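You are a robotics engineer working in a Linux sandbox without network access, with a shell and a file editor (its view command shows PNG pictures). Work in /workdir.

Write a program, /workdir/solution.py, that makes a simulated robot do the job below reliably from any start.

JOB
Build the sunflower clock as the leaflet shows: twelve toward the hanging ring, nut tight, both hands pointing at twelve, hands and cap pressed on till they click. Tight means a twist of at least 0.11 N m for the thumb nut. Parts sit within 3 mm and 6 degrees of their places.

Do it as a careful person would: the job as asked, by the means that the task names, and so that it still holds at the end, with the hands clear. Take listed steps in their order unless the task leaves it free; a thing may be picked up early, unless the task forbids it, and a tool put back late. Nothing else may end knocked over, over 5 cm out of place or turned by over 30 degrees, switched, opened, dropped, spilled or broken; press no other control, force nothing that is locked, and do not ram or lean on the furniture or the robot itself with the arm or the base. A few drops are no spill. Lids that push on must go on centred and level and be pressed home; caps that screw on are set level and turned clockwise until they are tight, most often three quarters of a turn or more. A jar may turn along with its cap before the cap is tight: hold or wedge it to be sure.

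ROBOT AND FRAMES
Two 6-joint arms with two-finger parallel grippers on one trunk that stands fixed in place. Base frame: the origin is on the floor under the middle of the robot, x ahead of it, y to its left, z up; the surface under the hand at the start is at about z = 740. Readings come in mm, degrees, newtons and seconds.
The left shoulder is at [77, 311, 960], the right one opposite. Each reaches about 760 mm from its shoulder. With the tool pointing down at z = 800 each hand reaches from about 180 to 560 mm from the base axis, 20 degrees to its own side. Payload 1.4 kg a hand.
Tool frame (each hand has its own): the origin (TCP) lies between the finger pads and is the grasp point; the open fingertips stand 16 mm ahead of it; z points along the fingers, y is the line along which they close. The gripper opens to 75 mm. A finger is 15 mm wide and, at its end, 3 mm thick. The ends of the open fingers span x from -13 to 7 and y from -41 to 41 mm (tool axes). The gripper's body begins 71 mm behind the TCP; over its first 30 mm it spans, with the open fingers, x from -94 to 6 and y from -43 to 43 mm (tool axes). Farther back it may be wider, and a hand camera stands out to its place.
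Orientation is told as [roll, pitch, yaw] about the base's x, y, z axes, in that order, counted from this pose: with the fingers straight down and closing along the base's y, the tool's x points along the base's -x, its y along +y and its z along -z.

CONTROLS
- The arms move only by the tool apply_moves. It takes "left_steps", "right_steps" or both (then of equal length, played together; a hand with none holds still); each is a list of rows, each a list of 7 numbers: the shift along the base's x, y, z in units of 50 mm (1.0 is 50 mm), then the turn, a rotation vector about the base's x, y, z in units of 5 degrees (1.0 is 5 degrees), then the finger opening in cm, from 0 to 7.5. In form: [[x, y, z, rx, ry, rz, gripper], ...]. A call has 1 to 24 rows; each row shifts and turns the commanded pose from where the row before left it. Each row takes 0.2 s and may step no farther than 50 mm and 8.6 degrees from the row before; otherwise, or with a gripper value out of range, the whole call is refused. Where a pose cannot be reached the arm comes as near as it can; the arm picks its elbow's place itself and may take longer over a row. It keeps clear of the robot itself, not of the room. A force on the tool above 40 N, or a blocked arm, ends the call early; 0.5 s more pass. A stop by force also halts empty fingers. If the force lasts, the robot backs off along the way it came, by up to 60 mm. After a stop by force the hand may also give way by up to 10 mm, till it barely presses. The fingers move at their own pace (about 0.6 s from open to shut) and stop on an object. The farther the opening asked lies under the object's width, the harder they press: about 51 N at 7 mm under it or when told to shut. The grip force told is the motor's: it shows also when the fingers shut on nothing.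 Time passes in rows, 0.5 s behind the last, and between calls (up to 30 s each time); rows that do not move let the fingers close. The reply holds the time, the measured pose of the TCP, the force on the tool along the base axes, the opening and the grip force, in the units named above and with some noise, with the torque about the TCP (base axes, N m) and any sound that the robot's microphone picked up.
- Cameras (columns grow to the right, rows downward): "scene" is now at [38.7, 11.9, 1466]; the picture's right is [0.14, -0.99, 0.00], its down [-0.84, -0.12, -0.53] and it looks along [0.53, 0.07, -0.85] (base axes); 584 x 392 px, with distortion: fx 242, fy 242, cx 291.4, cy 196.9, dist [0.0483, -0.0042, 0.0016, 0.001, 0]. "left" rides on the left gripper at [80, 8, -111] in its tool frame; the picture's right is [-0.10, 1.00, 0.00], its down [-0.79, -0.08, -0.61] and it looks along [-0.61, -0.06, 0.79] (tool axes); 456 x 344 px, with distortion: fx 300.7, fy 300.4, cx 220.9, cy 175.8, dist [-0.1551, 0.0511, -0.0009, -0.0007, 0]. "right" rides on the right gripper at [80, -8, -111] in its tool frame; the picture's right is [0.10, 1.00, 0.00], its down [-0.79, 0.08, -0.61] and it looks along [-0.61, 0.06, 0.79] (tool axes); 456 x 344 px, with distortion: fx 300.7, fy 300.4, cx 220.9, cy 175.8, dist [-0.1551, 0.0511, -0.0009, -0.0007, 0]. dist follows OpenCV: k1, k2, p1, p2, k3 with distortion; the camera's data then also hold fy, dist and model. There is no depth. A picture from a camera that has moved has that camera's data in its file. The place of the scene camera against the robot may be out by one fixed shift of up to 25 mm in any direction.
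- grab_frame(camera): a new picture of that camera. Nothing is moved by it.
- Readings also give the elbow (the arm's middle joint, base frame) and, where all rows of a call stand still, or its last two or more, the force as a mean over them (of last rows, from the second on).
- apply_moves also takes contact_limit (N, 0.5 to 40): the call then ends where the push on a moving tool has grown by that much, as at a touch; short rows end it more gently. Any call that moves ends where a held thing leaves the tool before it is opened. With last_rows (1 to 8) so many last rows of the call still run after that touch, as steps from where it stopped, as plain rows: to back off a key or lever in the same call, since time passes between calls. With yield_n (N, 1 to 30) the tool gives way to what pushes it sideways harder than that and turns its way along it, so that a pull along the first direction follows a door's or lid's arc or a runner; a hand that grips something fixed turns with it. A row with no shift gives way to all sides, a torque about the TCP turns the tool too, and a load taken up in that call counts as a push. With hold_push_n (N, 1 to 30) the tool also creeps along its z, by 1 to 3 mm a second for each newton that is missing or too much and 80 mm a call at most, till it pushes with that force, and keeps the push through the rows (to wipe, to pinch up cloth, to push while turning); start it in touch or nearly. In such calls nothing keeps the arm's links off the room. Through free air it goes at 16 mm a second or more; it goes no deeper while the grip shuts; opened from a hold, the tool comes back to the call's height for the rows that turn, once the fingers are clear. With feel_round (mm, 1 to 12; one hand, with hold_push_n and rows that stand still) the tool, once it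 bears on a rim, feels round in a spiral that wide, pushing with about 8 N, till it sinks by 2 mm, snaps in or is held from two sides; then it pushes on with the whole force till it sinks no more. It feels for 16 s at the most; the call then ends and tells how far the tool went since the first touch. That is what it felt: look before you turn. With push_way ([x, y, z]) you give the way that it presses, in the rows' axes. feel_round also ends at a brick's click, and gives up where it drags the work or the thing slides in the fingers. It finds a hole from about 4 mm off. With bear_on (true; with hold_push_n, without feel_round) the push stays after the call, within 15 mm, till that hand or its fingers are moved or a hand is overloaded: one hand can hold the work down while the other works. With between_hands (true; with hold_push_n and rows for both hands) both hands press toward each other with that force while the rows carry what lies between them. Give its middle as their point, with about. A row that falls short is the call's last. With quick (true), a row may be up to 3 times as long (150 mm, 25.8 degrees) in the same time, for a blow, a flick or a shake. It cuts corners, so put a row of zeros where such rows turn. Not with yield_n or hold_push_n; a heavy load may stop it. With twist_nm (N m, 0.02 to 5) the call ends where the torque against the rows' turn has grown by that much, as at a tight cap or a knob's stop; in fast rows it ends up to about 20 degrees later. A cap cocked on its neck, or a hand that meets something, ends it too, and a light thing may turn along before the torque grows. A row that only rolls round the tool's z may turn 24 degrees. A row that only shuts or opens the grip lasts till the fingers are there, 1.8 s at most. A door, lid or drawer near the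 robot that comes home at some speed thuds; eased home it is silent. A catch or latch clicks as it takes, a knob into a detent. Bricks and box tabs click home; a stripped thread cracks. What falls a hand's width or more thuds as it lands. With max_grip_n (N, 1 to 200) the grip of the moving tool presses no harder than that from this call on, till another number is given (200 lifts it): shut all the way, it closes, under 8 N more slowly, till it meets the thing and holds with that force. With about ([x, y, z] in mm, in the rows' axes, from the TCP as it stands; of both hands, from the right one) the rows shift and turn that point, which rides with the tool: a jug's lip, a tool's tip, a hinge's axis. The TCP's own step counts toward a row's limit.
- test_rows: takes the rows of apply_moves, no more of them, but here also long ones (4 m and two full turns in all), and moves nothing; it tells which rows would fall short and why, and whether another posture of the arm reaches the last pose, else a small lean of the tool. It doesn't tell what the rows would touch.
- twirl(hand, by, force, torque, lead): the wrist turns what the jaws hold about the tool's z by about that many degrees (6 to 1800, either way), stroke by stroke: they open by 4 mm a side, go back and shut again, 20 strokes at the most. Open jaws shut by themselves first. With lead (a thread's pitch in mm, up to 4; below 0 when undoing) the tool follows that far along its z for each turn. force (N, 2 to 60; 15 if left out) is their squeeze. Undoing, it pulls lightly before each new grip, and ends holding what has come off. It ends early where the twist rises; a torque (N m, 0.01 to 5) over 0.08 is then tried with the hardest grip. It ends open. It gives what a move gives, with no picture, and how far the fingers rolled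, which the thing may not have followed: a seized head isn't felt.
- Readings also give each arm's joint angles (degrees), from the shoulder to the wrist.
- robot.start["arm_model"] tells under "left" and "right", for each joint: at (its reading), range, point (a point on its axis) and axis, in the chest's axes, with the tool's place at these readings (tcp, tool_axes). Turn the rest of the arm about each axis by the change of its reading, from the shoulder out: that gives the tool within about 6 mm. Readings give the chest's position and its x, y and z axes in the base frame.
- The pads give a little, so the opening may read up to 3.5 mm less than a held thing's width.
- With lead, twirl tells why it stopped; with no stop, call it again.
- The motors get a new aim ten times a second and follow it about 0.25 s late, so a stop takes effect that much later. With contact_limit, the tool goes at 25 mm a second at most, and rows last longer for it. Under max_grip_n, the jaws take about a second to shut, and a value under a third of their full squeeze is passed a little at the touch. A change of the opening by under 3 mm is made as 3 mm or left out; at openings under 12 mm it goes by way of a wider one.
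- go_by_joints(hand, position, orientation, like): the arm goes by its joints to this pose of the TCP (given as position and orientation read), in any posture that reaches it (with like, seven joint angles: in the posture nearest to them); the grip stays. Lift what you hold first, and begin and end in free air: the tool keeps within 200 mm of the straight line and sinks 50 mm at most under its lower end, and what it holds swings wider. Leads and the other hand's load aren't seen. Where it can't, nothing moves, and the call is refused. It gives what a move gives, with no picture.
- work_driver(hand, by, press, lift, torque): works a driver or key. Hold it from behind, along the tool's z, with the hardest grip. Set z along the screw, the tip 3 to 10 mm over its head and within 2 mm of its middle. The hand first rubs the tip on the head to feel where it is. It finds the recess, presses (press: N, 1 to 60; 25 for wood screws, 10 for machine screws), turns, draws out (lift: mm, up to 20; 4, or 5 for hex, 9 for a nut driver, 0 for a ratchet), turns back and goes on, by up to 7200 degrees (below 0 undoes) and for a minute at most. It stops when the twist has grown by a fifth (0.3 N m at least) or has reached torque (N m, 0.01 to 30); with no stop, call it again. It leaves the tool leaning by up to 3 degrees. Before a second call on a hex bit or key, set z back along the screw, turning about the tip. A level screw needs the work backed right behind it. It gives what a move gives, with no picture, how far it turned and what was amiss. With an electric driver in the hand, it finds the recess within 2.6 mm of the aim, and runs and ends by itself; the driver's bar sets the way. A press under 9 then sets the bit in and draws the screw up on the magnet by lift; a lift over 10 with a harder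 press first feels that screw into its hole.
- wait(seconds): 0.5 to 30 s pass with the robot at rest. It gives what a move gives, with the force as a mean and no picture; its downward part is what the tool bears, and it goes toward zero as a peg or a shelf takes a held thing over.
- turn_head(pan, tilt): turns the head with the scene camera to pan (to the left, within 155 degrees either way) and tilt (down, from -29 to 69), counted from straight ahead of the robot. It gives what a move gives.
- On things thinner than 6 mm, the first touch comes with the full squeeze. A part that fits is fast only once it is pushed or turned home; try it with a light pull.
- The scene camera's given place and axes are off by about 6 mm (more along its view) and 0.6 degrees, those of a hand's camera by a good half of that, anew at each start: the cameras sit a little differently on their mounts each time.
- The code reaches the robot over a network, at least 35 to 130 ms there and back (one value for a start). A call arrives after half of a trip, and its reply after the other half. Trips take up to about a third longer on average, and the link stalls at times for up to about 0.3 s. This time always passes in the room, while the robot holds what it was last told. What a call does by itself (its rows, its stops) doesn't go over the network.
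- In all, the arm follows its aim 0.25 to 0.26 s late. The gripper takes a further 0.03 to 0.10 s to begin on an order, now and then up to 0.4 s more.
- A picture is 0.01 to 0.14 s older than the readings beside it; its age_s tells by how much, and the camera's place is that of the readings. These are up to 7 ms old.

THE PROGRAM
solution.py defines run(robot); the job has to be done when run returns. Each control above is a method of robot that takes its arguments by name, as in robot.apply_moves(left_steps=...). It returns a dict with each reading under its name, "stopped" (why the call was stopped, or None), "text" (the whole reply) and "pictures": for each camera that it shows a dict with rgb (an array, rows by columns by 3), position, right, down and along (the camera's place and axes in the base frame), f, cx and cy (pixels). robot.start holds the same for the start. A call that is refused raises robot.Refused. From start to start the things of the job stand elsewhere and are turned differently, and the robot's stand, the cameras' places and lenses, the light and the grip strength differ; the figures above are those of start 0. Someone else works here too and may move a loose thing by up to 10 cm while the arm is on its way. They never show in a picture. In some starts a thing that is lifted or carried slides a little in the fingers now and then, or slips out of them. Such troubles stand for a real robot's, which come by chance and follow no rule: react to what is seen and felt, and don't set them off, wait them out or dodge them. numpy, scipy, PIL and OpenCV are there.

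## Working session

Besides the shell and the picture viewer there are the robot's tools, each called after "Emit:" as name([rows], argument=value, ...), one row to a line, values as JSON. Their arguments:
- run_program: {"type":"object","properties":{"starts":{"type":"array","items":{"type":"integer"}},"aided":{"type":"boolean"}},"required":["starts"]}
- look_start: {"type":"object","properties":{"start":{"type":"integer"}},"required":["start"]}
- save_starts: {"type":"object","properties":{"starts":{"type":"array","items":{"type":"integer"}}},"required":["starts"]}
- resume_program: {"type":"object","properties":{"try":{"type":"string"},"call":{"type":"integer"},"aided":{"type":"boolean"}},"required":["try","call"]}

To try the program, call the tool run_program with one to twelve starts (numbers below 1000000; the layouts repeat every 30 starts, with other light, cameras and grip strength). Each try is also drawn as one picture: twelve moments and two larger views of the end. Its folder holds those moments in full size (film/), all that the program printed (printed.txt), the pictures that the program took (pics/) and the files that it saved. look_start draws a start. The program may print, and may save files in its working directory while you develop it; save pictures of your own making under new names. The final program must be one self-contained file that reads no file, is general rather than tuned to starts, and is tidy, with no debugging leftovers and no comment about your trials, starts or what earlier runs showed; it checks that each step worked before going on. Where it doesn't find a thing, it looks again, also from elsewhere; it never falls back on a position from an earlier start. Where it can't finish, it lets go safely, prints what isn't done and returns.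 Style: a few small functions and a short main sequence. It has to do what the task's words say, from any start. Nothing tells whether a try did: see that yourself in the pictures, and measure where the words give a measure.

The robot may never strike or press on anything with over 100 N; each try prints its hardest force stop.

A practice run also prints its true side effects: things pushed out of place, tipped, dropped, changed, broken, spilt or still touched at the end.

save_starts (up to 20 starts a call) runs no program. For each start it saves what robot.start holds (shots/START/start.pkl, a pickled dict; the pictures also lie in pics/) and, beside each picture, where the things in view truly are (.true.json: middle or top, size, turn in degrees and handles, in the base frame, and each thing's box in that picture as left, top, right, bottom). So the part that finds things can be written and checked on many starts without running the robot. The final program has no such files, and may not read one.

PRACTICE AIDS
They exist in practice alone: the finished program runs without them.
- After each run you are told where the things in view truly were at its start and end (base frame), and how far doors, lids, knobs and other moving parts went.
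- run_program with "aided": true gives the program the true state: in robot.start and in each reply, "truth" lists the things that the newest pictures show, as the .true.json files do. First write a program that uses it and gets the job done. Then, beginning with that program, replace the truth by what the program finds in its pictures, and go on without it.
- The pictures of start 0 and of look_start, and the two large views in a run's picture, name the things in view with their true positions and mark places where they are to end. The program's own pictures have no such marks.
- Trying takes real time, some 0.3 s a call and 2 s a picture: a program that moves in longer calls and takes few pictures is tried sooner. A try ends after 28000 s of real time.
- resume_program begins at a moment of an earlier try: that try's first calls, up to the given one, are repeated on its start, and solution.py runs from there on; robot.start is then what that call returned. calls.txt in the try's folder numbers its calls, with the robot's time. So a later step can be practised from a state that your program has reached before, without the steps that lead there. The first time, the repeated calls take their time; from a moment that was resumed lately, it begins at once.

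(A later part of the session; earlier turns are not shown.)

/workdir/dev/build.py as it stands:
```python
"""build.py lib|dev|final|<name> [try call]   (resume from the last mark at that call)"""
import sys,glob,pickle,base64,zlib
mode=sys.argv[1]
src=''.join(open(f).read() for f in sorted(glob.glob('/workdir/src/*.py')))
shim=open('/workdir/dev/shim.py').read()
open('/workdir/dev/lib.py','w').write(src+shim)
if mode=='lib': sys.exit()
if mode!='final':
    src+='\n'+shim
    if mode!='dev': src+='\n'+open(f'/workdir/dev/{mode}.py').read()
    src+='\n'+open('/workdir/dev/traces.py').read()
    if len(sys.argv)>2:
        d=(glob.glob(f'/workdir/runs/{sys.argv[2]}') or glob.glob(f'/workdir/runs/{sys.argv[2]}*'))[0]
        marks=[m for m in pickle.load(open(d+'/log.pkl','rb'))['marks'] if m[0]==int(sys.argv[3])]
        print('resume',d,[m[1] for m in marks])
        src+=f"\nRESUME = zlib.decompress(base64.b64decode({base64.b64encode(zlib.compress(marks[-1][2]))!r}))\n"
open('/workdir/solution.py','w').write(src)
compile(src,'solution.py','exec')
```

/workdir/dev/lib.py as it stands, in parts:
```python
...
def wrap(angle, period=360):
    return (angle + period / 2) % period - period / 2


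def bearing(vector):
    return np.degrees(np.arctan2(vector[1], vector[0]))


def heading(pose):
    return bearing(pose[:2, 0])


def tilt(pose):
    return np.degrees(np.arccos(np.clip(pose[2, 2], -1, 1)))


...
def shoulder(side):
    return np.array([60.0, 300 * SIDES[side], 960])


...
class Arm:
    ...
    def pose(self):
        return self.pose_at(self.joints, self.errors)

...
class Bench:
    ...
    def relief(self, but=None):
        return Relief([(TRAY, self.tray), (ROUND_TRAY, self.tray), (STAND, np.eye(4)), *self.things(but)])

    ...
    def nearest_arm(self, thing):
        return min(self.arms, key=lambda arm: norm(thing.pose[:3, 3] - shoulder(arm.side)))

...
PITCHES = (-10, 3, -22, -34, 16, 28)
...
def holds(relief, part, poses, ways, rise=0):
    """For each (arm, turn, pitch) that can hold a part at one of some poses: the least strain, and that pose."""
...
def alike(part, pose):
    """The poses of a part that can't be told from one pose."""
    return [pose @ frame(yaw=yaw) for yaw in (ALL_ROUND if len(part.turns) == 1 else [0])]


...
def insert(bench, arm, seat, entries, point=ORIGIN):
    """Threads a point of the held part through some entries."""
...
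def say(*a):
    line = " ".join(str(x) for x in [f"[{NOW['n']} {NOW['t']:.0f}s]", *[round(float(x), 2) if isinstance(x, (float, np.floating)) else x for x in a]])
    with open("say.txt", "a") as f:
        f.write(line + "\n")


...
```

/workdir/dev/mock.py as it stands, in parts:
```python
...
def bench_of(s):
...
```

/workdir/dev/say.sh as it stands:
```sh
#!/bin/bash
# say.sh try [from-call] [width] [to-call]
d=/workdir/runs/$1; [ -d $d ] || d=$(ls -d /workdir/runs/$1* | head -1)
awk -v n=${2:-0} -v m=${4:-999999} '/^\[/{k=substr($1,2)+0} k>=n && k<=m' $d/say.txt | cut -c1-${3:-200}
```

Emit:
run_program(starts=[0,1,2,3,5,6,7,8], aided=true)

```text
start 0: the program ran to its end; ended at 1164 s after 760 calls; force stops 0; side effects: none; picture: runs/032_start0/film.png
truly, at the start (base frame, mm): clock back middle [546.0, 107.0, 794.0], turned -90.0 degrees; wooden petal middle [350.0, 313.0, 751.0], turned 137.0 degrees; wooden petal middle [330.0, 401.0, 750.0], turned 1.0 degrees; wooden petal middle [565.0, 330.0, 754.0], turned 90.0 degrees; wooden petal middle [640.0, 330.0, 754.0], turned 90.0 degrees; wooden petal middle [447.0, -310.0, 754.0], turned -60.0 degrees; wooden petal middle [409.0, -93.0, 754.0], turned 107.0 degrees; wooden petal middle [561.0, 504.0, 754.0], turned -82.0 degrees; wooden petal middle [688.0, 460.0, 754.0], turned -3.0 degrees; seed face middle [608.0, -134.0, 758.0], turned -90.0 degrees; thumb nut middle [485.0, 437.0, 753.0], turned -90.0 degrees; hour hand middle [438.0, -228.0, 753.0], turned -90.0 degrees; minute hand middle [558.0, -254.0, 753.0], turned -90.0 degrees; end cap middle [434.0, 357.0, 755.0], turned 126.0 degrees; sunflower clock parts board middle [534.0, 107.0, 744.0], turned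 -90.0 degrees; sponge middle [485.0, -555.0, 896.0]
truly, at the end (base frame, mm): clock back middle [430.0, 20.0, 794.0], turned 21.0 degrees; wooden petal middle [349.0, 12.0, 778.0], turned 176.0 degrees; wooden petal middle [492.0, -55.0, 778.0], turned -48.0 degrees; wooden petal middle [371.0, -49.0, 778.0], turned -138.0 degrees; wooden petal middle [431.0, -79.0, 778.0], turned -92.0 degrees; wooden petal middle [519.0, 5.0, 778.0], turned -2.0 degrees; wooden petal middle [496.0, 67.0, 778.0], turned 43.0 degrees; wooden petal middle [437.0, 94.0, 778.0], turned 88.0 degrees; wooden petal middle [654.0, 440.0, 754.0], turned -15.0 degrees; seed face middle [608.0, -134.0, 758.0], turned -90.0 degrees; thumb nut middle [485.0, 437.0, 753.0], turned -90.0 degrees; hour hand middle [438.0, -228.0, 753.0], turned -90.0 degrees; minute hand middle [558.0, -254.0, 753.0], turned -90.0 degrees; end cap middle [434.0, 357.0, 755.0], turned 126.0 degrees; coffee bean beaker middle [340.0, -650.0, 920.0], turned 90.0 degrees; sponge middle [485.0, -555.0, 896.0]
Missed: the petal can't be brought to its place.
Missed: the petal is not where it was.
Missed: the petal is not where it was.
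Missed: the petal is not where it was.
Missed: the petal is not where it was.
Missed: the petal is not where it was.
Not done: gave up after 5 tries.
calls 760 sim 1164.2 real 1333 cpu 61

start 1: the program ran to its end; ended at 1449 s after 967 calls; force stops 0; side effects: none; picture: runs/032_start1/film.png
truly, at the start (base frame, mm): clock back middle [567.0, 105.0, 794.0], turned -90.0 degrees; wooden petal middle [346.0, 299.0, 750.0], turned -13.0 degrees; wooden petal middle [477.0, 394.0, 754.0], turned 88.0 degrees; wooden petal middle [585.0, 329.0, 754.0], turned 90.0 degrees; wooden petal middle [660.0, 329.0, 754.0], turned 90.0 degrees; wooden petal middle [285.0, 14.0, 745.0], turned 73.0 degrees; wooden petal middle [510.0, -119.0, 754.0], turned -90.0 degrees; wooden petal middle [585.0, 454.0, 754.0], turned 90.0 degrees; wooden petal middle [679.0, 492.0, 754.0], turned 7.0 degrees; seed face middle [630.0, -135.0, 758.0], turned -90.0 degrees; thumb nut middle [512.0, 515.0, 753.0], turned 32.0 degrees; hour hand middle [461.0, -230.0, 753.0], turned -90.0 degrees; minute hand middle [581.0, -255.0, 753.0], turned -90.0 degrees; end cap middle [370.0, 435.0, 747.0], turned -92.0 degrees; coffee bean beaker middle [340.0, -650.0, 920.0], turned 90.0 degrees; sponge middle [485.0, -555.0, 896.0]
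truly, at the end (base frame, mm): clock back middle [446.0, 18.0, 794.0], turned 78.0 degrees; wooden petal middle [475.0, -73.0, 778.0], turned -79.0 degrees; wooden petal middle [508.0, 89.0, 778.0], turned 56.0 degrees; wooden petal middle [532.0, -35.0, 778.0], turned -34.0 degrees; wooden petal middle [546.0, 32.0, 778.0], turned 11.0 degrees; wooden petal middle [407.0, -59.0, 778.0], turned -124.0 degrees; wooden petal middle [441.0, 103.0, 778.0], turned 101.0 degrees; wooden petal middle [386.0, 64.0, 778.0], turned 146.0 degrees; wooden petal middle [375.0, -1.0, 778.0], turned -169.0 degrees; seed face middle [280.0, -136.0, 749.0], turned 0.0 degrees; thumb nut middle [512.0, 515.0, 753.0], turned 32.0 degrees; hour hand middle [460.0, -230.0, 753.0], turned -90.0 degrees; minute hand middle [581.0, -255.0, 753.0], turned -90.0 degrees; end cap middle [370.0, 435.0, 747.0], turned -92.0 degrees; coffee bean beaker middle [340.0, -650.0, 920.0], turned 90.0 degrees; sponge middle [485.0, -555.0, 896.0]
Missed: the petal can't be brought to its place.
Missed: no grip on the petal was found.
Missed: the face is not where it was.
Missed: the face is not where it was.
Missed: the face is not where it was.
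Missed: the face is not where it was.
Missed: the face is not where it was.
Not done: gave up after 5 tries.
calls 967 sim 1448.9 real 1573 cpu 75

start 2: the program ran to its end; ended at 689 s after 471 calls; force stops 0; side effects: none; picture: runs/032_start2/film.png
truly, at the start (base frame, mm): clock back middle [559.0, 107.0, 794.0], turned -91.0 degrees; wooden petal middle [367.0, 426.0, 752.0], turned -50.0 degrees; wooden petal middle [506.0, 332.0, 754.0], turned 89.0 degrees; wooden petal middle [597.0, 335.0, 754.0], turned -72.0 degrees; wooden petal middle [733.0, 397.0, 751.0], turned -93.0 degrees; wooden petal middle [334.0, -52.0, 745.0], turned 99.0 degrees; wooden petal middle [460.0, -321.0, 751.0], turned 4.0 degrees; wooden petal middle [588.0, 501.0, 754.0], turned -88.0 degrees; wooden petal middle [658.0, 455.0, 754.0], turned 89.0 degrees; seed face middle [689.0, -211.0, 758.0], turned -176.0 degrees; thumb nut middle [492.0, 444.0, 753.0], turned 19.0 degrees; hour hand middle [447.0, -226.0, 753.0], turned -91.0 degrees; minute hand middle [567.0, -253.0, 753.0], turned -91.0 degrees; end cap middle [419.0, 316.0, 755.0], turned 58.0 degrees; sponge middle [485.0, -555.0, 896.0]
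truly, at the end (base frame, mm): clock back middle [464.0, 14.0, 794.0], turned -87.0 degrees; wooden petal middle [372.0, 41.0, 778.0], turned 161.0 degrees; wooden petal middle [480.0, 94.0, 778.0], turned 70.0 degrees; wooden petal middle [415.0, 91.0, 778.0], turned 116.0 degrees; wooden petal middle [711.0, 384.0, 754.0], turned -76.0 degrees; wooden petal middle [489.0, -63.0, 778.0], turned -64.0 degrees; wooden petal middle [425.0, -65.0, 778.0], turned -110.0 degrees; wooden petal middle [588.0, 501.0, 754.0], turned -88.0 degrees; wooden petal middle [658.0, 454.0, 754.0], turned 89.0 degrees; seed face middle [689.0, -211.0, 758.0], turned -176.0 degrees; thumb nut middle [492.0, 444.0, 753.0], turned 19.0 degrees; hour hand middle [447.0, -226.0, 753.0], turned -91.0 degrees; minute hand middle [567.0, -253.0, 753.0], turned -91.0 degrees; end cap middle [419.0, 316.0, 755.0], turned 58.0 degrees; coffee bean beaker middle [340.0, -650.0, 920.0], turned 90.0 degrees; sponge middle [485.0, -555.0, 896.0]
Missed: the petal is not where it was.
Missed: the petal is not where it was.
Missed: the petal is not where it was.
Missed: the petal is not where it was.
Missed: the petal is not where it was.
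Missed: the petal is not where it was.
Missed: the petal is not where it was.
Not done: gave up after 5 tries.
calls 471 sim 689.0 real 762 cpu 40

start 3: the program ran to its end; ended at 143 s after 99 calls; force stops 0; side effects: none; picture: runs/032_start3/film.png
truly, at the start (base frame, mm): clock back middle [567.0, 105.0, 794.0], turned -90.0 degrees; wooden petal middle [293.0, 266.0, 745.0], turned -101.0 degrees; wooden petal middle [446.0, 322.0, 754.0], turned 146.0 degrees; wooden petal middle [585.0, 329.0, 754.0], turned 90.0 degrees; wooden petal middle [687.0, 330.0, 754.0], turned 99.0 degrees; wooden petal middle [232.0, -40.0, 745.0], turned 49.0 degrees; wooden petal middle [510.0, -119.0, 754.0], turned -90.0 degrees; wooden petal middle [531.0, 465.0, 754.0], turned 91.0 degrees; wooden petal middle [678.0, 507.0, 754.0], turned 39.0 degrees; seed face middle [627.0, -144.0, 758.0], turned -2.0 degrees; thumb nut middle [477.0, 511.0, 753.0], turned 90.0 degrees; hour hand middle [461.0, -230.0, 753.0], turned -90.0 degrees; minute hand middle [581.0, -255.0, 753.0], turned -90.0 degrees; end cap middle [349.0, 417.0, 746.0], turned 106.0 degrees
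truly, at the end (base frame, mm): clock back middle [470.0, 7.0, 794.0], turned -87.0 degrees; wooden petal middle [293.0, 266.0, 745.0], turned -101.0 degrees; wooden petal middle [446.0, 322.0, 754.0], turned 146.0 degrees; wooden petal middle [585.0, 329.0, 754.0], turned 90.0 degrees; wooden petal middle [687.0, 330.0, 754.0], turned 99.0 degrees; wooden petal middle [232.0, -40.0, 745.0], turned 49.0 degrees; wooden petal middle [521.0, -125.0, 754.0], turned -106.0 degrees; wooden petal middle [531.0, 465.0, 754.0], turned 91.0 degrees; wooden petal middle [678.0, 507.0, 754.0], turned 39.0 degrees; seed face middle [627.0, -144.0, 758.0], turned -2.0 degrees; thumb nut middle [477.0, 511.0, 753.0], turned 90.0 degrees; hour hand middle [460.0, -230.0, 753.0], turned -90.0 degrees; minute hand middle [581.0, -255.0, 753.0], turned -90.0 degrees; end cap middle [349.0, 417.0, 746.0], turned 106.0 degrees; coffee bean beaker middle [340.0, -650.0, 920.0], turned 90.0 degrees; sponge middle [485.0, -555.0, 896.0]
Missed: the right arm was stopped: stopped in row 7 (right hand): the held thing left the tool; the commanded pose is now the measured one.
Missed: the petal is out of reach.
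Missed: the petal is out of reach.
Missed: the petal is out of reach.
Missed: the petal is out of reach.
Missed: the petal is out of reach.
Not done: gave up after 5 tries.
calls 99 sim 142.9 real 135 cpu 10

start 5: the program ran to its end; ended at 1188 s after 676 calls; force stops 0; side effects: none; picture: runs/032_start5/film.png
truly, at the start (base frame, mm): clock back middle [567.0, 105.0, 794.0], turned -90.0 degrees; wooden petal middle [404.0, 299.0, 754.0], turned 37.0 degrees; wooden petal middle [505.0, 343.0, 754.0], turned -103.0 degrees; wooden petal middle [585.0, 329.0, 754.0], turned 90.0 degrees; wooden petal middle [660.0, 329.0, 754.0], turned 90.0 degrees; wooden petal middle [475.0, -129.0, 754.0], turned 163.0 degrees; wooden petal middle [320.0, -16.0, 745.0], turned 49.0 degrees; wooden petal middle [551.0, 536.0, 752.0], turned -152.0 degrees; wooden petal middle [668.0, 482.0, 754.0], turned -120.0 degrees; seed face middle [630.0, -135.0, 758.0], turned -90.0 degrees; thumb nut middle [505.0, 435.0, 753.0], turned -90.0 degrees; hour hand middle [461.0, -230.0, 753.0], turned -90.0 degrees; end cap middle [403.0, 475.0, 755.0], turned -106.0 degrees; sunflower clock parts board middle [555.0, 105.0, 744.0], turned -90.0 degrees
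truly, at the end (base frame, mm): clock back middle [454.0, 26.0, 794.0], turned 22.0 degrees; wooden petal middle [369.0, 16.0, 778.0], turned 179.0 degrees; wooden petal middle [395.0, -48.0, 778.0], turned -136.0 degrees; wooden petal middle [458.0, -75.0, 778.0], turned -91.0 degrees; wooden petal middle [522.0, -49.0, 778.0], turned -46.0 degrees; wooden petal middle [549.0, 14.0, 778.0], turned -1.0 degrees; wooden petal middle [523.0, 77.0, 778.0], turned 45.0 degrees; wooden petal middle [553.0, 546.0, 751.0], turned -133.0 degrees; wooden petal middle [607.0, 449.0, 754.0], turned -77.0 degrees; seed face middle [630.0, -135.0, 758.0], turned -90.0 degrees; thumb nut middle [505.0, 435.0, 753.0], turned -90.0 degrees; hour hand middle [461.0, -230.0, 753.0], turned -90.0 degrees; minute hand middle [581.0, -255.0, 753.0], turned -90.0 degrees; end cap middle [403.0, 475.0, 755.0], turned -106.0 degrees; coffee bean beaker middle [340.0, -650.0, 920.0], turned 90.0 degrees; sponge middle [485.0, -555.0, 896.0]
Missed: the left arm was stopped: stopped in row 6 (left hand): the held thing left the tool; the commanded pose is now the measured one.
Missed: the petal can't be brought to its place.
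Missed: the petal can't be brought to its place.
Missed: the petal is not where it was.
Missed: the petal can't be brought to its place.
Missed: the petal is not where it was.
Missed: the petal is not where it was.
Missed: the petal is not where it was.
Not done: gave up after 5 tries.
calls 676 sim 1187.8 real 1316 cpu 53

start 6: the program ran to its end; ended at 1881 s after 1169 calls; force stops 0; side effects: none; picture: runs/032_start6/film.png
truly, at the start (base frame, mm): clock back middle [567.0, 5.0, 794.0], turned -90.0 degrees; wooden petal middle [365.0, 227.0, 750.0], turned -102.0 degrees; wooden petal middle [429.0, 394.0, 754.0], turned -179.0 degrees; wooden petal middle [585.0, 229.0, 754.0], turned 90.0 degrees; wooden petal middle [712.0, 305.0, 754.0], turned -162.0 degrees; wooden petal middle [354.0, -154.0, 750.0], turned -34.0 degrees; wooden petal middle [510.0, -219.0, 754.0], turned -90.0 degrees; wooden petal middle [589.0, 330.0, 754.0], turned -171.0 degrees; wooden petal middle [674.0, 436.0, 752.0], turned -61.0 degrees; seed face middle [630.0, -235.0, 758.0], turned -90.0 degrees; thumb nut middle [505.0, 335.0, 753.0], turned -90.0 degrees; hour hand middle [461.0, -330.0, 753.0], turned -90.0 degrees; minute hand middle [581.0, -355.0, 753.0], turned -90.0 degrees; end cap middle [269.0, 184.0, 746.0], turned 35.0 degrees; coffee bean beaker middle [340.0, -750.0, 920.0], turned 90.0 degrees; sponge middle [485.0, -655.0, 896.0]
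truly, at the end (base frame, mm): clock back middle [284.0, 84.0, 785.0], turned 142.0 degrees; wooden petal middle [333.0, 18.0, 769.0], turned -61.0 degrees; wooden petal middle [316.0, 175.0, 769.0], turned 72.0 degrees; wooden petal middle [377.0, 69.0, 769.0], turned -16.0 degrees; wooden petal middle [218.0, 54.0, 769.0], turned -152.0 degrees; wooden petal middle [211.0, 118.0, 769.0], turned 163.0 degrees; wooden petal middle [252.0, 168.0, 769.0], turned 117.0 degrees; wooden petal middle [366.0, 133.0, 769.0], turned 26.0 degrees; wooden petal middle [269.0, 13.0, 769.0], turned -105.0 degrees; seed face middle [292.0, 93.0, 783.0], turned 140.0 degrees; thumb nut middle [292.0, 94.0, 796.0], turned 148.0 degrees; hour hand middle [460.0, -330.0, 753.0], turned -90.0 degrees; minute hand middle [581.0, -355.0, 753.0], turned -90.0 degrees; sponge middle [485.0, -655.0, 896.0]
Missed: the petal is not where it was.
Missed: the petal is not where it was.
Missed: the petal is not where it was.
Missed: the petal can't be brought to its place.
Missed: the petal can't be brought to its place.
Missed: the petal can't be brought to its place.
Missed: the left arm was stopped: stopped in row 6 (left hand): the held thing left the tool; the commanded pose is now the measured one.
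Missed: the left arm was stopped: stopped in row 7 (left hand): the held thing left the tool; the commanded pose is now the measured one.
Missed: the left arm was stopped: stopped in row 6 (left hand): the held thing left the tool; the commanded pose is now the measured one.
Missed: the left arm was stopped: stopped in row 5 (left hand): the held thing left the tool; the commanded pose is now the measured one.
Missed: the left arm was stopped: stopped in row 6 (left hand): the held thing left the tool; the commanded pose is now the measured one.
Not done: gave up after 5 tries.
calls 1169 sim 1881.0 real 2629 cpu 84

start 7: the program ran to its end; ended at 1191 s after 764 calls; force stops 0; side effects: none; picture: runs/032_start7/film.png
truly, at the start (base frame, mm): clock back middle [567.0, 105.0, 794.0], turned -90.0 degrees; wooden petal middle [368.0, 286.0, 750.0], turned 102.0 degrees; wooden petal middle [372.0, 478.0, 752.0], turned -173.0 degrees; wooden petal middle [585.0, 329.0, 754.0], turned 90.0 degrees; wooden petal middle [667.0, 342.0, 754.0], turned 64.0 degrees; wooden petal middle [356.0, 1.0, 751.0], turned -167.0 degrees; wooden petal middle [510.0, -119.0, 754.0], turned -90.0 degrees; wooden petal middle [538.0, 486.0, 754.0], turned 179.0 degrees; wooden petal middle [705.0, 488.0, 754.0], turned -114.0 degrees; seed face middle [630.0, -135.0, 758.0], turned -90.0 degrees; thumb nut middle [505.0, 435.0, 753.0], turned -90.0 degrees; hour hand middle [461.0, -230.0, 753.0], turned -90.0 degrees; minute hand middle [581.0, -255.0, 753.0], turned -90.0 degrees; end cap middle [297.0, 337.0, 746.0], turned 97.0 degrees; sunflower clock parts board middle [555.0, 105.0, 744.0], turned -90.0 degrees; sponge middle [485.0, -555.0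, 896.0]
truly, at the end (base frame, mm): clock back middle [444.0, 17.0, 794.0], turned 77.0 degrees; wooden petal middle [471.0, -74.0, 778.0], turned -80.0 degrees; wooden petal middle [507.0, 88.0, 778.0], turned 55.0 degrees; wooden petal middle [529.0, -37.0, 778.0], turned -35.0 degrees; wooden petal middle [544.0, 30.0, 778.0], turned 10.0 degrees; wooden petal middle [404.0, -58.0, 778.0], turned -125.0 degrees; wooden petal middle [440.0, 103.0, 778.0], turned 100.0 degrees; wooden petal middle [387.0, 63.0, 778.0], turned 145.0 degrees; wooden petal middle [672.0, 472.0, 754.0], turned -98.0 degrees; seed face middle [630.0, -135.0, 758.0], turned -90.0 degrees; thumb nut middle [505.0, 435.0, 753.0], turned -90.0 degrees; hour hand middle [461.0, -230.0, 753.0], turned -90.0 degrees; minute hand middle [581.0, -255.0, 753.0], turned -90.0 degrees; end cap middle [297.0, 337.0, 746.0], turned 97.0 degrees; coffee bean beaker middle [340.0, -650.0, 920.0], turned 90.0 degrees; sponge middle [485.0, -555.0, 896.0]
Missed: the petal can't be brought to its place.
Missed: the petal can't be brought to its place.
Missed: the petal is not where it was.
Missed: the petal is not where it was.
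Missed: the petal is not where it was.
Missed: the petal is not where it was.
Missed: the petal is not where it was.
Not done: gave up after 5 tries.
calls 764 sim 1190.5 real 1387 cpu 59

start 8: the program ran to its end; ended at 839 s after 559 calls; force stops 0; side effects: none; picture: runs/032_start8/film.png
truly, at the start (base frame, mm): clock back middle [567.0, 105.0, 794.0], turned -90.0 degrees; wooden petal middle [432.0, 384.0, 754.0], turned -85.0 degrees; wooden petal middle [311.0, 333.0, 745.0], turned -123.0 degrees; wooden petal middle [585.0, 329.0, 754.0], turned 90.0 degrees; wooden petal middle [713.0, 365.0, 754.0], turned -13.0 degrees; wooden petal middle [487.0, -131.0, 754.0], turned -163.0 degrees; wooden petal middle [319.0, -30.0, 745.0], turned 37.0 degrees; wooden petal middle [574.0, 449.0, 754.0], turned -102.0 degrees; wooden petal middle [691.0, 475.0, 754.0], turned -9.0 degrees; seed face middle [630.0, -135.0, 758.0], turned -90.0 degrees; thumb nut middle [487.0, 482.0, 753.0], turned -118.0 degrees; hour hand middle [461.0, -230.0, 753.0], turned -90.0 degrees; end cap middle [302.0, 417.0, 746.0], turned 165.0 degrees; sunflower clock parts board middle [555.0, 105.0, 744.0], turned -90.0 degrees
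truly, at the end (base frame, mm): clock back middle [456.0, 5.0, 794.0], turned 168.0 degrees; wooden petal middle [442.0, 105.0, 778.0], turned 100.0 degrees; wooden petal middle [509.0, 91.0, 778.0], turned 55.0 degrees; wooden petal middle [546.0, 33.0, 778.0], turned 10.0 degrees; wooden petal middle [641.0, 342.0, 754.0], turned -56.0 degrees; wooden petal middle [532.0, -33.0, 778.0], turned -34.0 degrees; wooden petal middle [370.0, 1.0, 778.0], turned -169.0 degrees; wooden petal middle [574.0, 449.0, 754.0], turned -102.0 degrees; wooden petal middle [691.0, 475.0, 754.0], turned -9.0 degrees; seed face middle [630.0, -135.0, 758.0], turned -90.0 degrees; thumb nut middle [487.0, 482.0, 753.0], turned -118.0 degrees; hour hand middle [460.0, -230.0, 753.0], turned -90.0 degrees; minute hand middle [581.0, -255.0, 753.0], turned -90.0 degrees; end cap middle [302.0, 417.0, 746.0], turned 165.0 degrees; coffee bean beaker middle [340.0, -650.0, 920.0], turned 90.0 degrees; sponge middle [485.0, -555.0, 896.0]
Missed: the petal is not where it was.
Missed: the petal does not sit right.
Missed: the petal is not where it was.
Missed: the petal is not where it was.
Missed: the petal is not where it was.
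Missed: the petal is not where it was.
Missed: the petal is not where it was.
Not done: gave up after 5 tries.
calls 559 sim 838.9 real 931 cpu 43
```

```bash
cd /workdir/dev; cat > hi.sh <<'EOF'
#!/bin/bash
# hi.sh try [from] [to] [width]: the main lines only
./say.sh $1 ${2:-0} ${4:-170} ${3:-999999} | grep -v "  edge\|  errors\|\]   clock \|  sight \|  hold \|lower ->\|\] insert\|\] approach\|\] lift\|\] mount\|  mount \|\] set_down\|picked at\|\] fetch\|\] free_hand\|   stroke\|   push"
EOF
chmod +x hi.sh; ./hi.sh 032_start0 0 | awk 'NR>38' | head -90
```

```text
[282 375s]   located petal[636.1 333.3 749.4  86.6] tilt 0.15 true [634.0, 329.0, 754.0] 86.0 tilt 0
[286 384s]   located petal[636.1 334.4 749.8  87.2] tilt 0.2 true [634.0, 329.0, 754.0] 86.0 tilt 0
[286 384s]   -> drag L tool[630.9 344.  774.9  94.2] lean 20 to[550.  334.5 749.   87.2]
[286 384s] drag petal[636.1 334.4 749.8  87.2] L [630.9 344.  774.9 -85.8] [550.  334.5 749.   87.2]
[294 401s]   located petal[625.4 329.5 748.3  76.8] tilt 0.11 true [625.0, 327.0, 754.0] 77.0 tilt 0
[297 405s]   located petal[626.4 331.  749.8  77.3] tilt 0.14 true [625.0, 327.0, 754.0] 77.0 tilt 0
[297 405s]   -> drag L tool[622.8 336.4 774.9 -86.1] lean 20 to[550.  334.5 749.   77.3]
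[297 405s] drag petal[626.4 331.  749.8  77.3] L [622.8 336.4 774.9  93.9] [550.  334.5 749.   77.3]
[306 425s]   located petal[620.6 331.9 748.4  84.4] tilt 0.3 true [620.0, 329.0, 754.0] 84.0 tilt 0
[309 429s]   located petal[621.7 333.6 749.6  84.8] tilt 0.2 true [620.0, 329.0, 754.0] 84.0 tilt 0
[313 438s]   located petal[621.9 334.4 750.3  85.1] tilt 0.19 true [620.0, 329.0, 754.0] 84.0 tilt 0
[313 438s]   -> drag L tool[616.9 343.9 775.3  94.3] lean 20 to[550.  334.5 749.   85.1]
[313 438s] drag petal[621.9 334.4 750.3  85.1] L [616.9 343.9 775.3 -85.7] [550.  334.5 749.   85.1]
[321 456s]   located petal[613.9 331.8 748.6  80.9] tilt 0.06 true [613.0, 329.0, 754.0] 81.0 tilt 0
[324 460s]   located petal[614.2 333.1 749.5  81.4] tilt 0.21 true [613.0, 329.0, 754.0] 81.0 tilt 0
[324 460s]   -> drag L tool[610.1 338.6 774.6 -85.8] lean 20 to[550.  334.5 749.   81.4]
[324 460s] drag petal[614.2 333.1 749.5  81.4] L [610.1 338.6 774.6  94.2] [550.  334.5 749.   81.4]
[333 479s]   located petal[608.5 334.6 748.1  90.9] tilt 0.17 true [609.0, 332.0, 754.0] 91.0 tilt 0
[336 483s]   located petal[609.3 336.3 749.3  91.2] tilt 0.2 true [609.0, 332.0, 754.0] 91.0 tilt 0
[336 483s]   -> drag L tool[603.8 341.9 774.4 -85.4] lean 20 to[550.  334.5 749.   91.2]
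[336 483s] drag petal[609.3 336.3 749.3  91.2] L [603.8 341.9 774.4  94.6] [550.  334.5 749.   91.2]
[344 501s]   located petal[603.6 336.1 748.8  97.6] tilt 0.16 true [603.0, 334.0, 754.0] 98.0 tilt 0
[347 505s]   located petal[603.9 338.9 749.4  98. ] tilt 0.29 true [603.0, 334.0, 754.0] 98.0 tilt 0
[347 505s]   -> drag L tool[597.5 344.3 774.5 -85.1] lean 20 to[550.  334.5 749.   98. ]
[347 505s] drag petal[603.9 338.9 749.4  98. ] L [597.5 344.3 774.5  94.9] [550.  334.5 749.   98. ]
[352 517s]   MISSED in fetch the petal can't be brought to its place
[356 522s] set_petal 
[359 528s]   located petal[599.7 338.2 748.3 102.7] tilt 0.33 true [599.0, 335.0, 754.0] 103.0 tilt 0
[362 534s]   located petal[600.4 341.9 749.  103.1] tilt 0.34 true [599.0, 335.0, 754.0] 103.0 tilt 0
[362 534s]   -> drag L tool[595.  349.4 774.8   5.3] lean 20 to[550.  334.5 749.  103.1]
[362 534s] drag petal[600.4 341.9 749.  103.1] L [ 595.   349.4  774.8 -174.7] [550.  334.5 749.  103.1]
[369 548s]   located petal[595.2 337.  748.6 100.6] tilt 0.15 true [595.0, 334.0, 754.0] 101.0 tilt 0
[372 554s]   located petal[595.8 341.3 749.  101.2] tilt 0.44 true [595.0, 334.0, 754.0] 101.0 tilt 0
[372 554s]   -> drag L tool[590.7 348.8 774.7   5.3] lean 20 to[550.  334.5 749.  101.2]
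[372 554s] drag petal[595.8 341.3 749.  101.2] L [ 590.7  348.8  774.7 -174.7] [550.  334.5 749.  101.2]
[379 567s]   located petal[588.7 336.2 748.6  99.2] tilt 0.21 true [588.0, 333.0, 754.0] 99.0 tilt 0
[382 574s]   located petal[589.2 340.1 748.6  99.6] tilt 0.43 true [588.0, 333.0, 754.0] 99.0 tilt 0
[382 574s]   -> drag L tool[584.4 347.6 774.4   5.2] lean 20 to[550.  334.5 749.   99.6]
[382 574s] drag petal[589.2 340.1 748.6  99.6] L [ 584.4  347.6  774.4 -174.8] [550.  334.5 749.   99.6]
[389 587s]   located petal[584.4 335.4 748.9  98.4] tilt 0.33 true [584.0, 333.0, 754.0] 98.0 tilt 0
[392 593s]   located petal[584.7 339.1 748.8  98.9] tilt 0.43 true [584.0, 333.0, 754.0] 98.0 tilt 0
[392 593s]   -> drag L tool[580.  346.7 774.6   5.1] lean 20 to[550.  334.5 749.   98.9]
[392 593s] drag petal[584.7 339.1 748.8  98.9] L [ 580.   346.7  774.6 -174.9] [550.  334.5 749.   98.9]
[399 606s]   located petal[580.1 335.3 748.4  98.2] tilt 0.36 true [580.0, 333.0, 754.0] 98.0 tilt 0
[402 612s]   located petal[580.4 338.8 748.8  98.6] tilt 0.47 true [580.0, 333.0, 754.0] 98.0 tilt 0
[402 612s]   -> drag L tool[575.8 346.4 774.6   5.1] lean 20 to[550.  334.5 749.   98.6]
[402 612s] drag petal[580.4 338.8 748.8  98.6] L [ 575.8  346.4  774.6 -174.9] [550.  334.5 749.   98.6]
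[409 627s]   located petal[576.5 335.2 748.6  98.4] tilt 0.36 true [576.0, 332.0, 754.0] 98.0 tilt 0
[409 627s]   -> set L tool[574.7 347.1 765.8 -81.6] lean 22 to[364.4  38.5 774.8 160.7]
[424 645s]   located clock back[444.5   9.2 773.5   3.3] tilt 0.34 true [455.0, 11.0, 794.0] -87.0 tilt 0
[454 665s]   misfit petal [ 0.4  0.5  0.  -0.2  0.1  0.3] 0.62 0.4 share 0.98 TRUE [0.9 0.1 0. ] yaw 0 tilt 0
[454 665s] set_petal 
[457 670s]   located petal[328.  402.9 745.7   1. ] tilt 5.63 true [330.0, 401.0, 750.0] 1.0 tilt 6
[457 670s]   -> move L tool[340.8 402.7 762.9   1.5] lean 11 to[430.  289.5 749.   90. ]
[477 702s]   located petal[432.8 291.9 748.1  90.3] tilt 0.43 true [433.0, 289.0, 754.0] 90.0 tilt 0
[477 702s]   -> set L tool[432.8 300.6 765.  -89.7] lean 10 to[ 369.6  -26.6  775.7 -154.2]
[489 719s]   located clock back[444.4   7.7 773.7   3. ] tilt 0.37 true [455.0, 11.0, 794.0] -87.0 tilt 0
[517 738s]   misfit petal [ 0.   0.4  0.3 -0.3  0.   0.1] 0.56 0.3 share 0.97 TRUE [ 0.2 -0.3  0. ] yaw -0 tilt 0
[517 738s] set_petal 
[517 738s] shift_clock  [438.9  10.  773.  113.1]
[520 744s]   located clock back[446.5  10.8 773.2   3.1] tilt 0.27 true [455.0, 10.0, 794.0] -87.0 tilt 0
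[520 744s]   -> set L tool[446.4  11.7 801.  -86.8] lean 10 to[438.9  10.  773.  113.1]
[539 772s]   located petal[558.5 510.2 750.5 -82.2] tilt 0.75 true [561.0, 504.0, 754.0] -82.0 tilt 0
[542 778s]   located petal[559.  510.8 750.2 -82. ] tilt 1.24 true [561.0, 504.0, 754.0] -82.0 tilt 0
[542 778s]   -> drag L tool[556.9 501.5 775.8  22.1] lean 20 to[550.  394.5 749.  -82. ]
[542 778s] drag petal[559.  510.8 750.2 -82. ] L [ 556.9  501.5  775.8 -157.9] [550.  394.5 749.  -82. ]
[549 794s]   located petal[557.9 501.5 749.1 -81.7] tilt 1.29 true [560.0, 495.0, 754.0] -82.0 tilt 0
[552 800s]   located petal[557.9 500.7 750.  -82.2] tilt 1.41 true [560.0, 495.0, 754.0] -82.0 tilt 0
[552 800s]   -> drag L tool[555.9 491.5 775.7  21.1] lean 20 to[550.  394.5 749.  -82.2]
[552 800s] drag petal[557.9 500.7 750.  -82.2] L [ 555.9  491.5  775.7 -158.9] [550.  394.5 749.  -82.2]
[559 815s]   located petal[556.1 492.7 750.1 -77. ] tilt 0.73 true [557.0, 486.0, 754.0] -78.0 tilt 0
[562 821s]   located petal[555.3 491.8 749.1 -77.8] tilt 1.37 true [557.0, 486.0, 754.0] -78.0 tilt 0
[562 821s]   -> drag L tool[553.9 482.8 774.8  20.3] lean 20 to[550.  394.5 749.  -77.8]
[562 821s] drag petal[555.3 491.8 749.1 -77.8] L [ 553.9  482.8  774.8 -159.7] [550.  394.5 749.  -77.8]
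[569 836s]   located petal[555.  482.7 749.5 -74.3] tilt 0.79 true [556.0, 476.0, 754.0] -75.0 tilt 0
[572 842s]   located petal[554.3 482.  749.9 -75.1] tilt 1.33 true [556.0, 476.0, 754.0] -75.0 tilt 0
[572 842s]   -> drag L tool[553.2 473.2 775.6  19.4] lean 20 to[550.  394.5 749.  -75.1]
[572 842s] drag petal[554.3 482.  749.9 -75.1] L [ 553.2  473.2  775.6 -160.6] [550.  394.5 749.  -75.1]
[579 856s]   located petal[553.7 474.  750.1 -71.6] tilt 0.31 true [555.0, 468.0, 754.0] -72.0 tilt 0
[582 862s]   located petal[552.7 474.1 748.3 -72.2] tilt 0.55 true [555.0, 468.0, 754.0] -72.0 tilt 0
[582 862s]   -> drag L tool[551.8 465.4 774.   18.6] lean 20 to[550.  394.5 749.  -72.2]
[582 862s] drag petal[552.7 474.1 748.3 -72.2] L [ 551.8  465.4  774.  -161.4] [550.  394.5 749.  -72.2]
[589 877s]   located petal[551.2 464.4 750.3 -66.3] tilt 0.25 true [552.0, 459.0, 754.0] -67.0 tilt 0
[592 881s]   located petal[551.4 461.4 750.3 -66.6] tilt 0.07 true [552.0, 459.0, 754.0] -67.0 tilt 0
[592 881s]   -> set L tool[553.4 456.6 766.4 113.4] lean 3 to[439.   92.8 775.6  88.8]
[608 905s]   located clock back[436.    9.5 772.7 110.9] tilt 0.07 true [430.0, 20.0, 794.0] 21.0 tilt 0
[634 923s]   misfit petal [-0.  -0.3  0.2 -0.9  3.6 -0.1] 0.34 3.72 share 0.8 TRUE [ 0.2 -0.5  0. ] yaw -0 tilt 0
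[634 923s] set_petal 
[639 936s]   located petal[688.5 466.1 750.2  -2.5] tilt 0.53 true [689.0, 460.0, 754.0] -3.0 tilt 0
[643 945s]   located petal[688.6 465.3 751.4  -2.5] tilt 1.97 true [689.0, 460.0, 754.0] -3.0 tilt 0
```

```bash
cd /workdir/dev; python build.py lib; cat > /tmp/f.py <<'EOF'
import sys;sys.path.insert(0,'/workdir/dev')
from mock import *
rows=[]
for s in range(30):
    b=bench_of(s)
    for th in b.loose:
        side=b.nearest_arm(th).side;d=th.pose[:2,3]-shoulder(side)[:2]
        ok=bool(holds(b.relief(but=th),th.part,alike(th.part,th.pose),list(itertools.product(b.arms,th.part.turns,PITCHES))))
        if not ok: rows.append((th.part.name,round(norm(d)),round(wrap(heading(th.pose)-bearing(d))),s,round(tilt(th.pose))))
for n in sorted({r[0] for r in rows}):
    R=sorted(r for r in rows if r[0]==n);print(n,len(R),' '.join(f'{r[1]}/{r[2]}@{r[3]}'+('t' if r[4]>2 else '') for r in R))
EOF
python /tmp/f.py
```

```text
cap 1 170/-87@17
face 1 635/-94@2
petal 100 213/139@25 214/-103@4 389/-143@28 517/91@19 518/93@11 520/86@18 526/87@1 526/87@3 526/87@4 526/87@5 526/87@7 526/87@8 526/87@9 526/87@10 526/87@12 526/87@13 526/87@15 526/87@17 526/87@20 526/87@21 526/87@23 526/87@24 526/87@25 526/87@27 530/98@6 530/98@16 538/-76@2 539/82@11 541/-104@0 547/74@1 547/74@23 547/74@24 547/74@27 563/96@20t 565/-109@2 568/-85@9t 578/86@28 581/87@0 583/86@26 587/-97@29 593/92@11 595/87@18 601/-47@12 601/87@1 601/87@4 601/87@5 601/87@9 601/87@10 601/87@15 601/87@17 601/87@21 601/87@27 601/87@29 604/97@16 605/-110@19 608/60@7 610/130@19 614/144@22 618/74@2 619/76@20 624/-9@12 624/62@14 628/96@3 629/-73@6t 631/-75@28 633/-27@24 633/137@10 635/-137@5 637/72@11 639/-63@13t 642/-17@23 645/0@13 648/-98@25 648/-17@0 648/-10@1 648/60@15 649/122@27 650/144@18 652/-162@6 652/20@3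 653/-43@22 653/94@21 653/174@24 655/-25@8 656/-19@8 658/-106@25 658/137@9 664/-11@14 666/-67@26 669/95@16t 672/-130@7 674/-73@17 679/-101@2t 684/82@4t 685/71@23 686/-88@19t 694/83@20t 696/141@29t 697/86@12t 699/120@14
```

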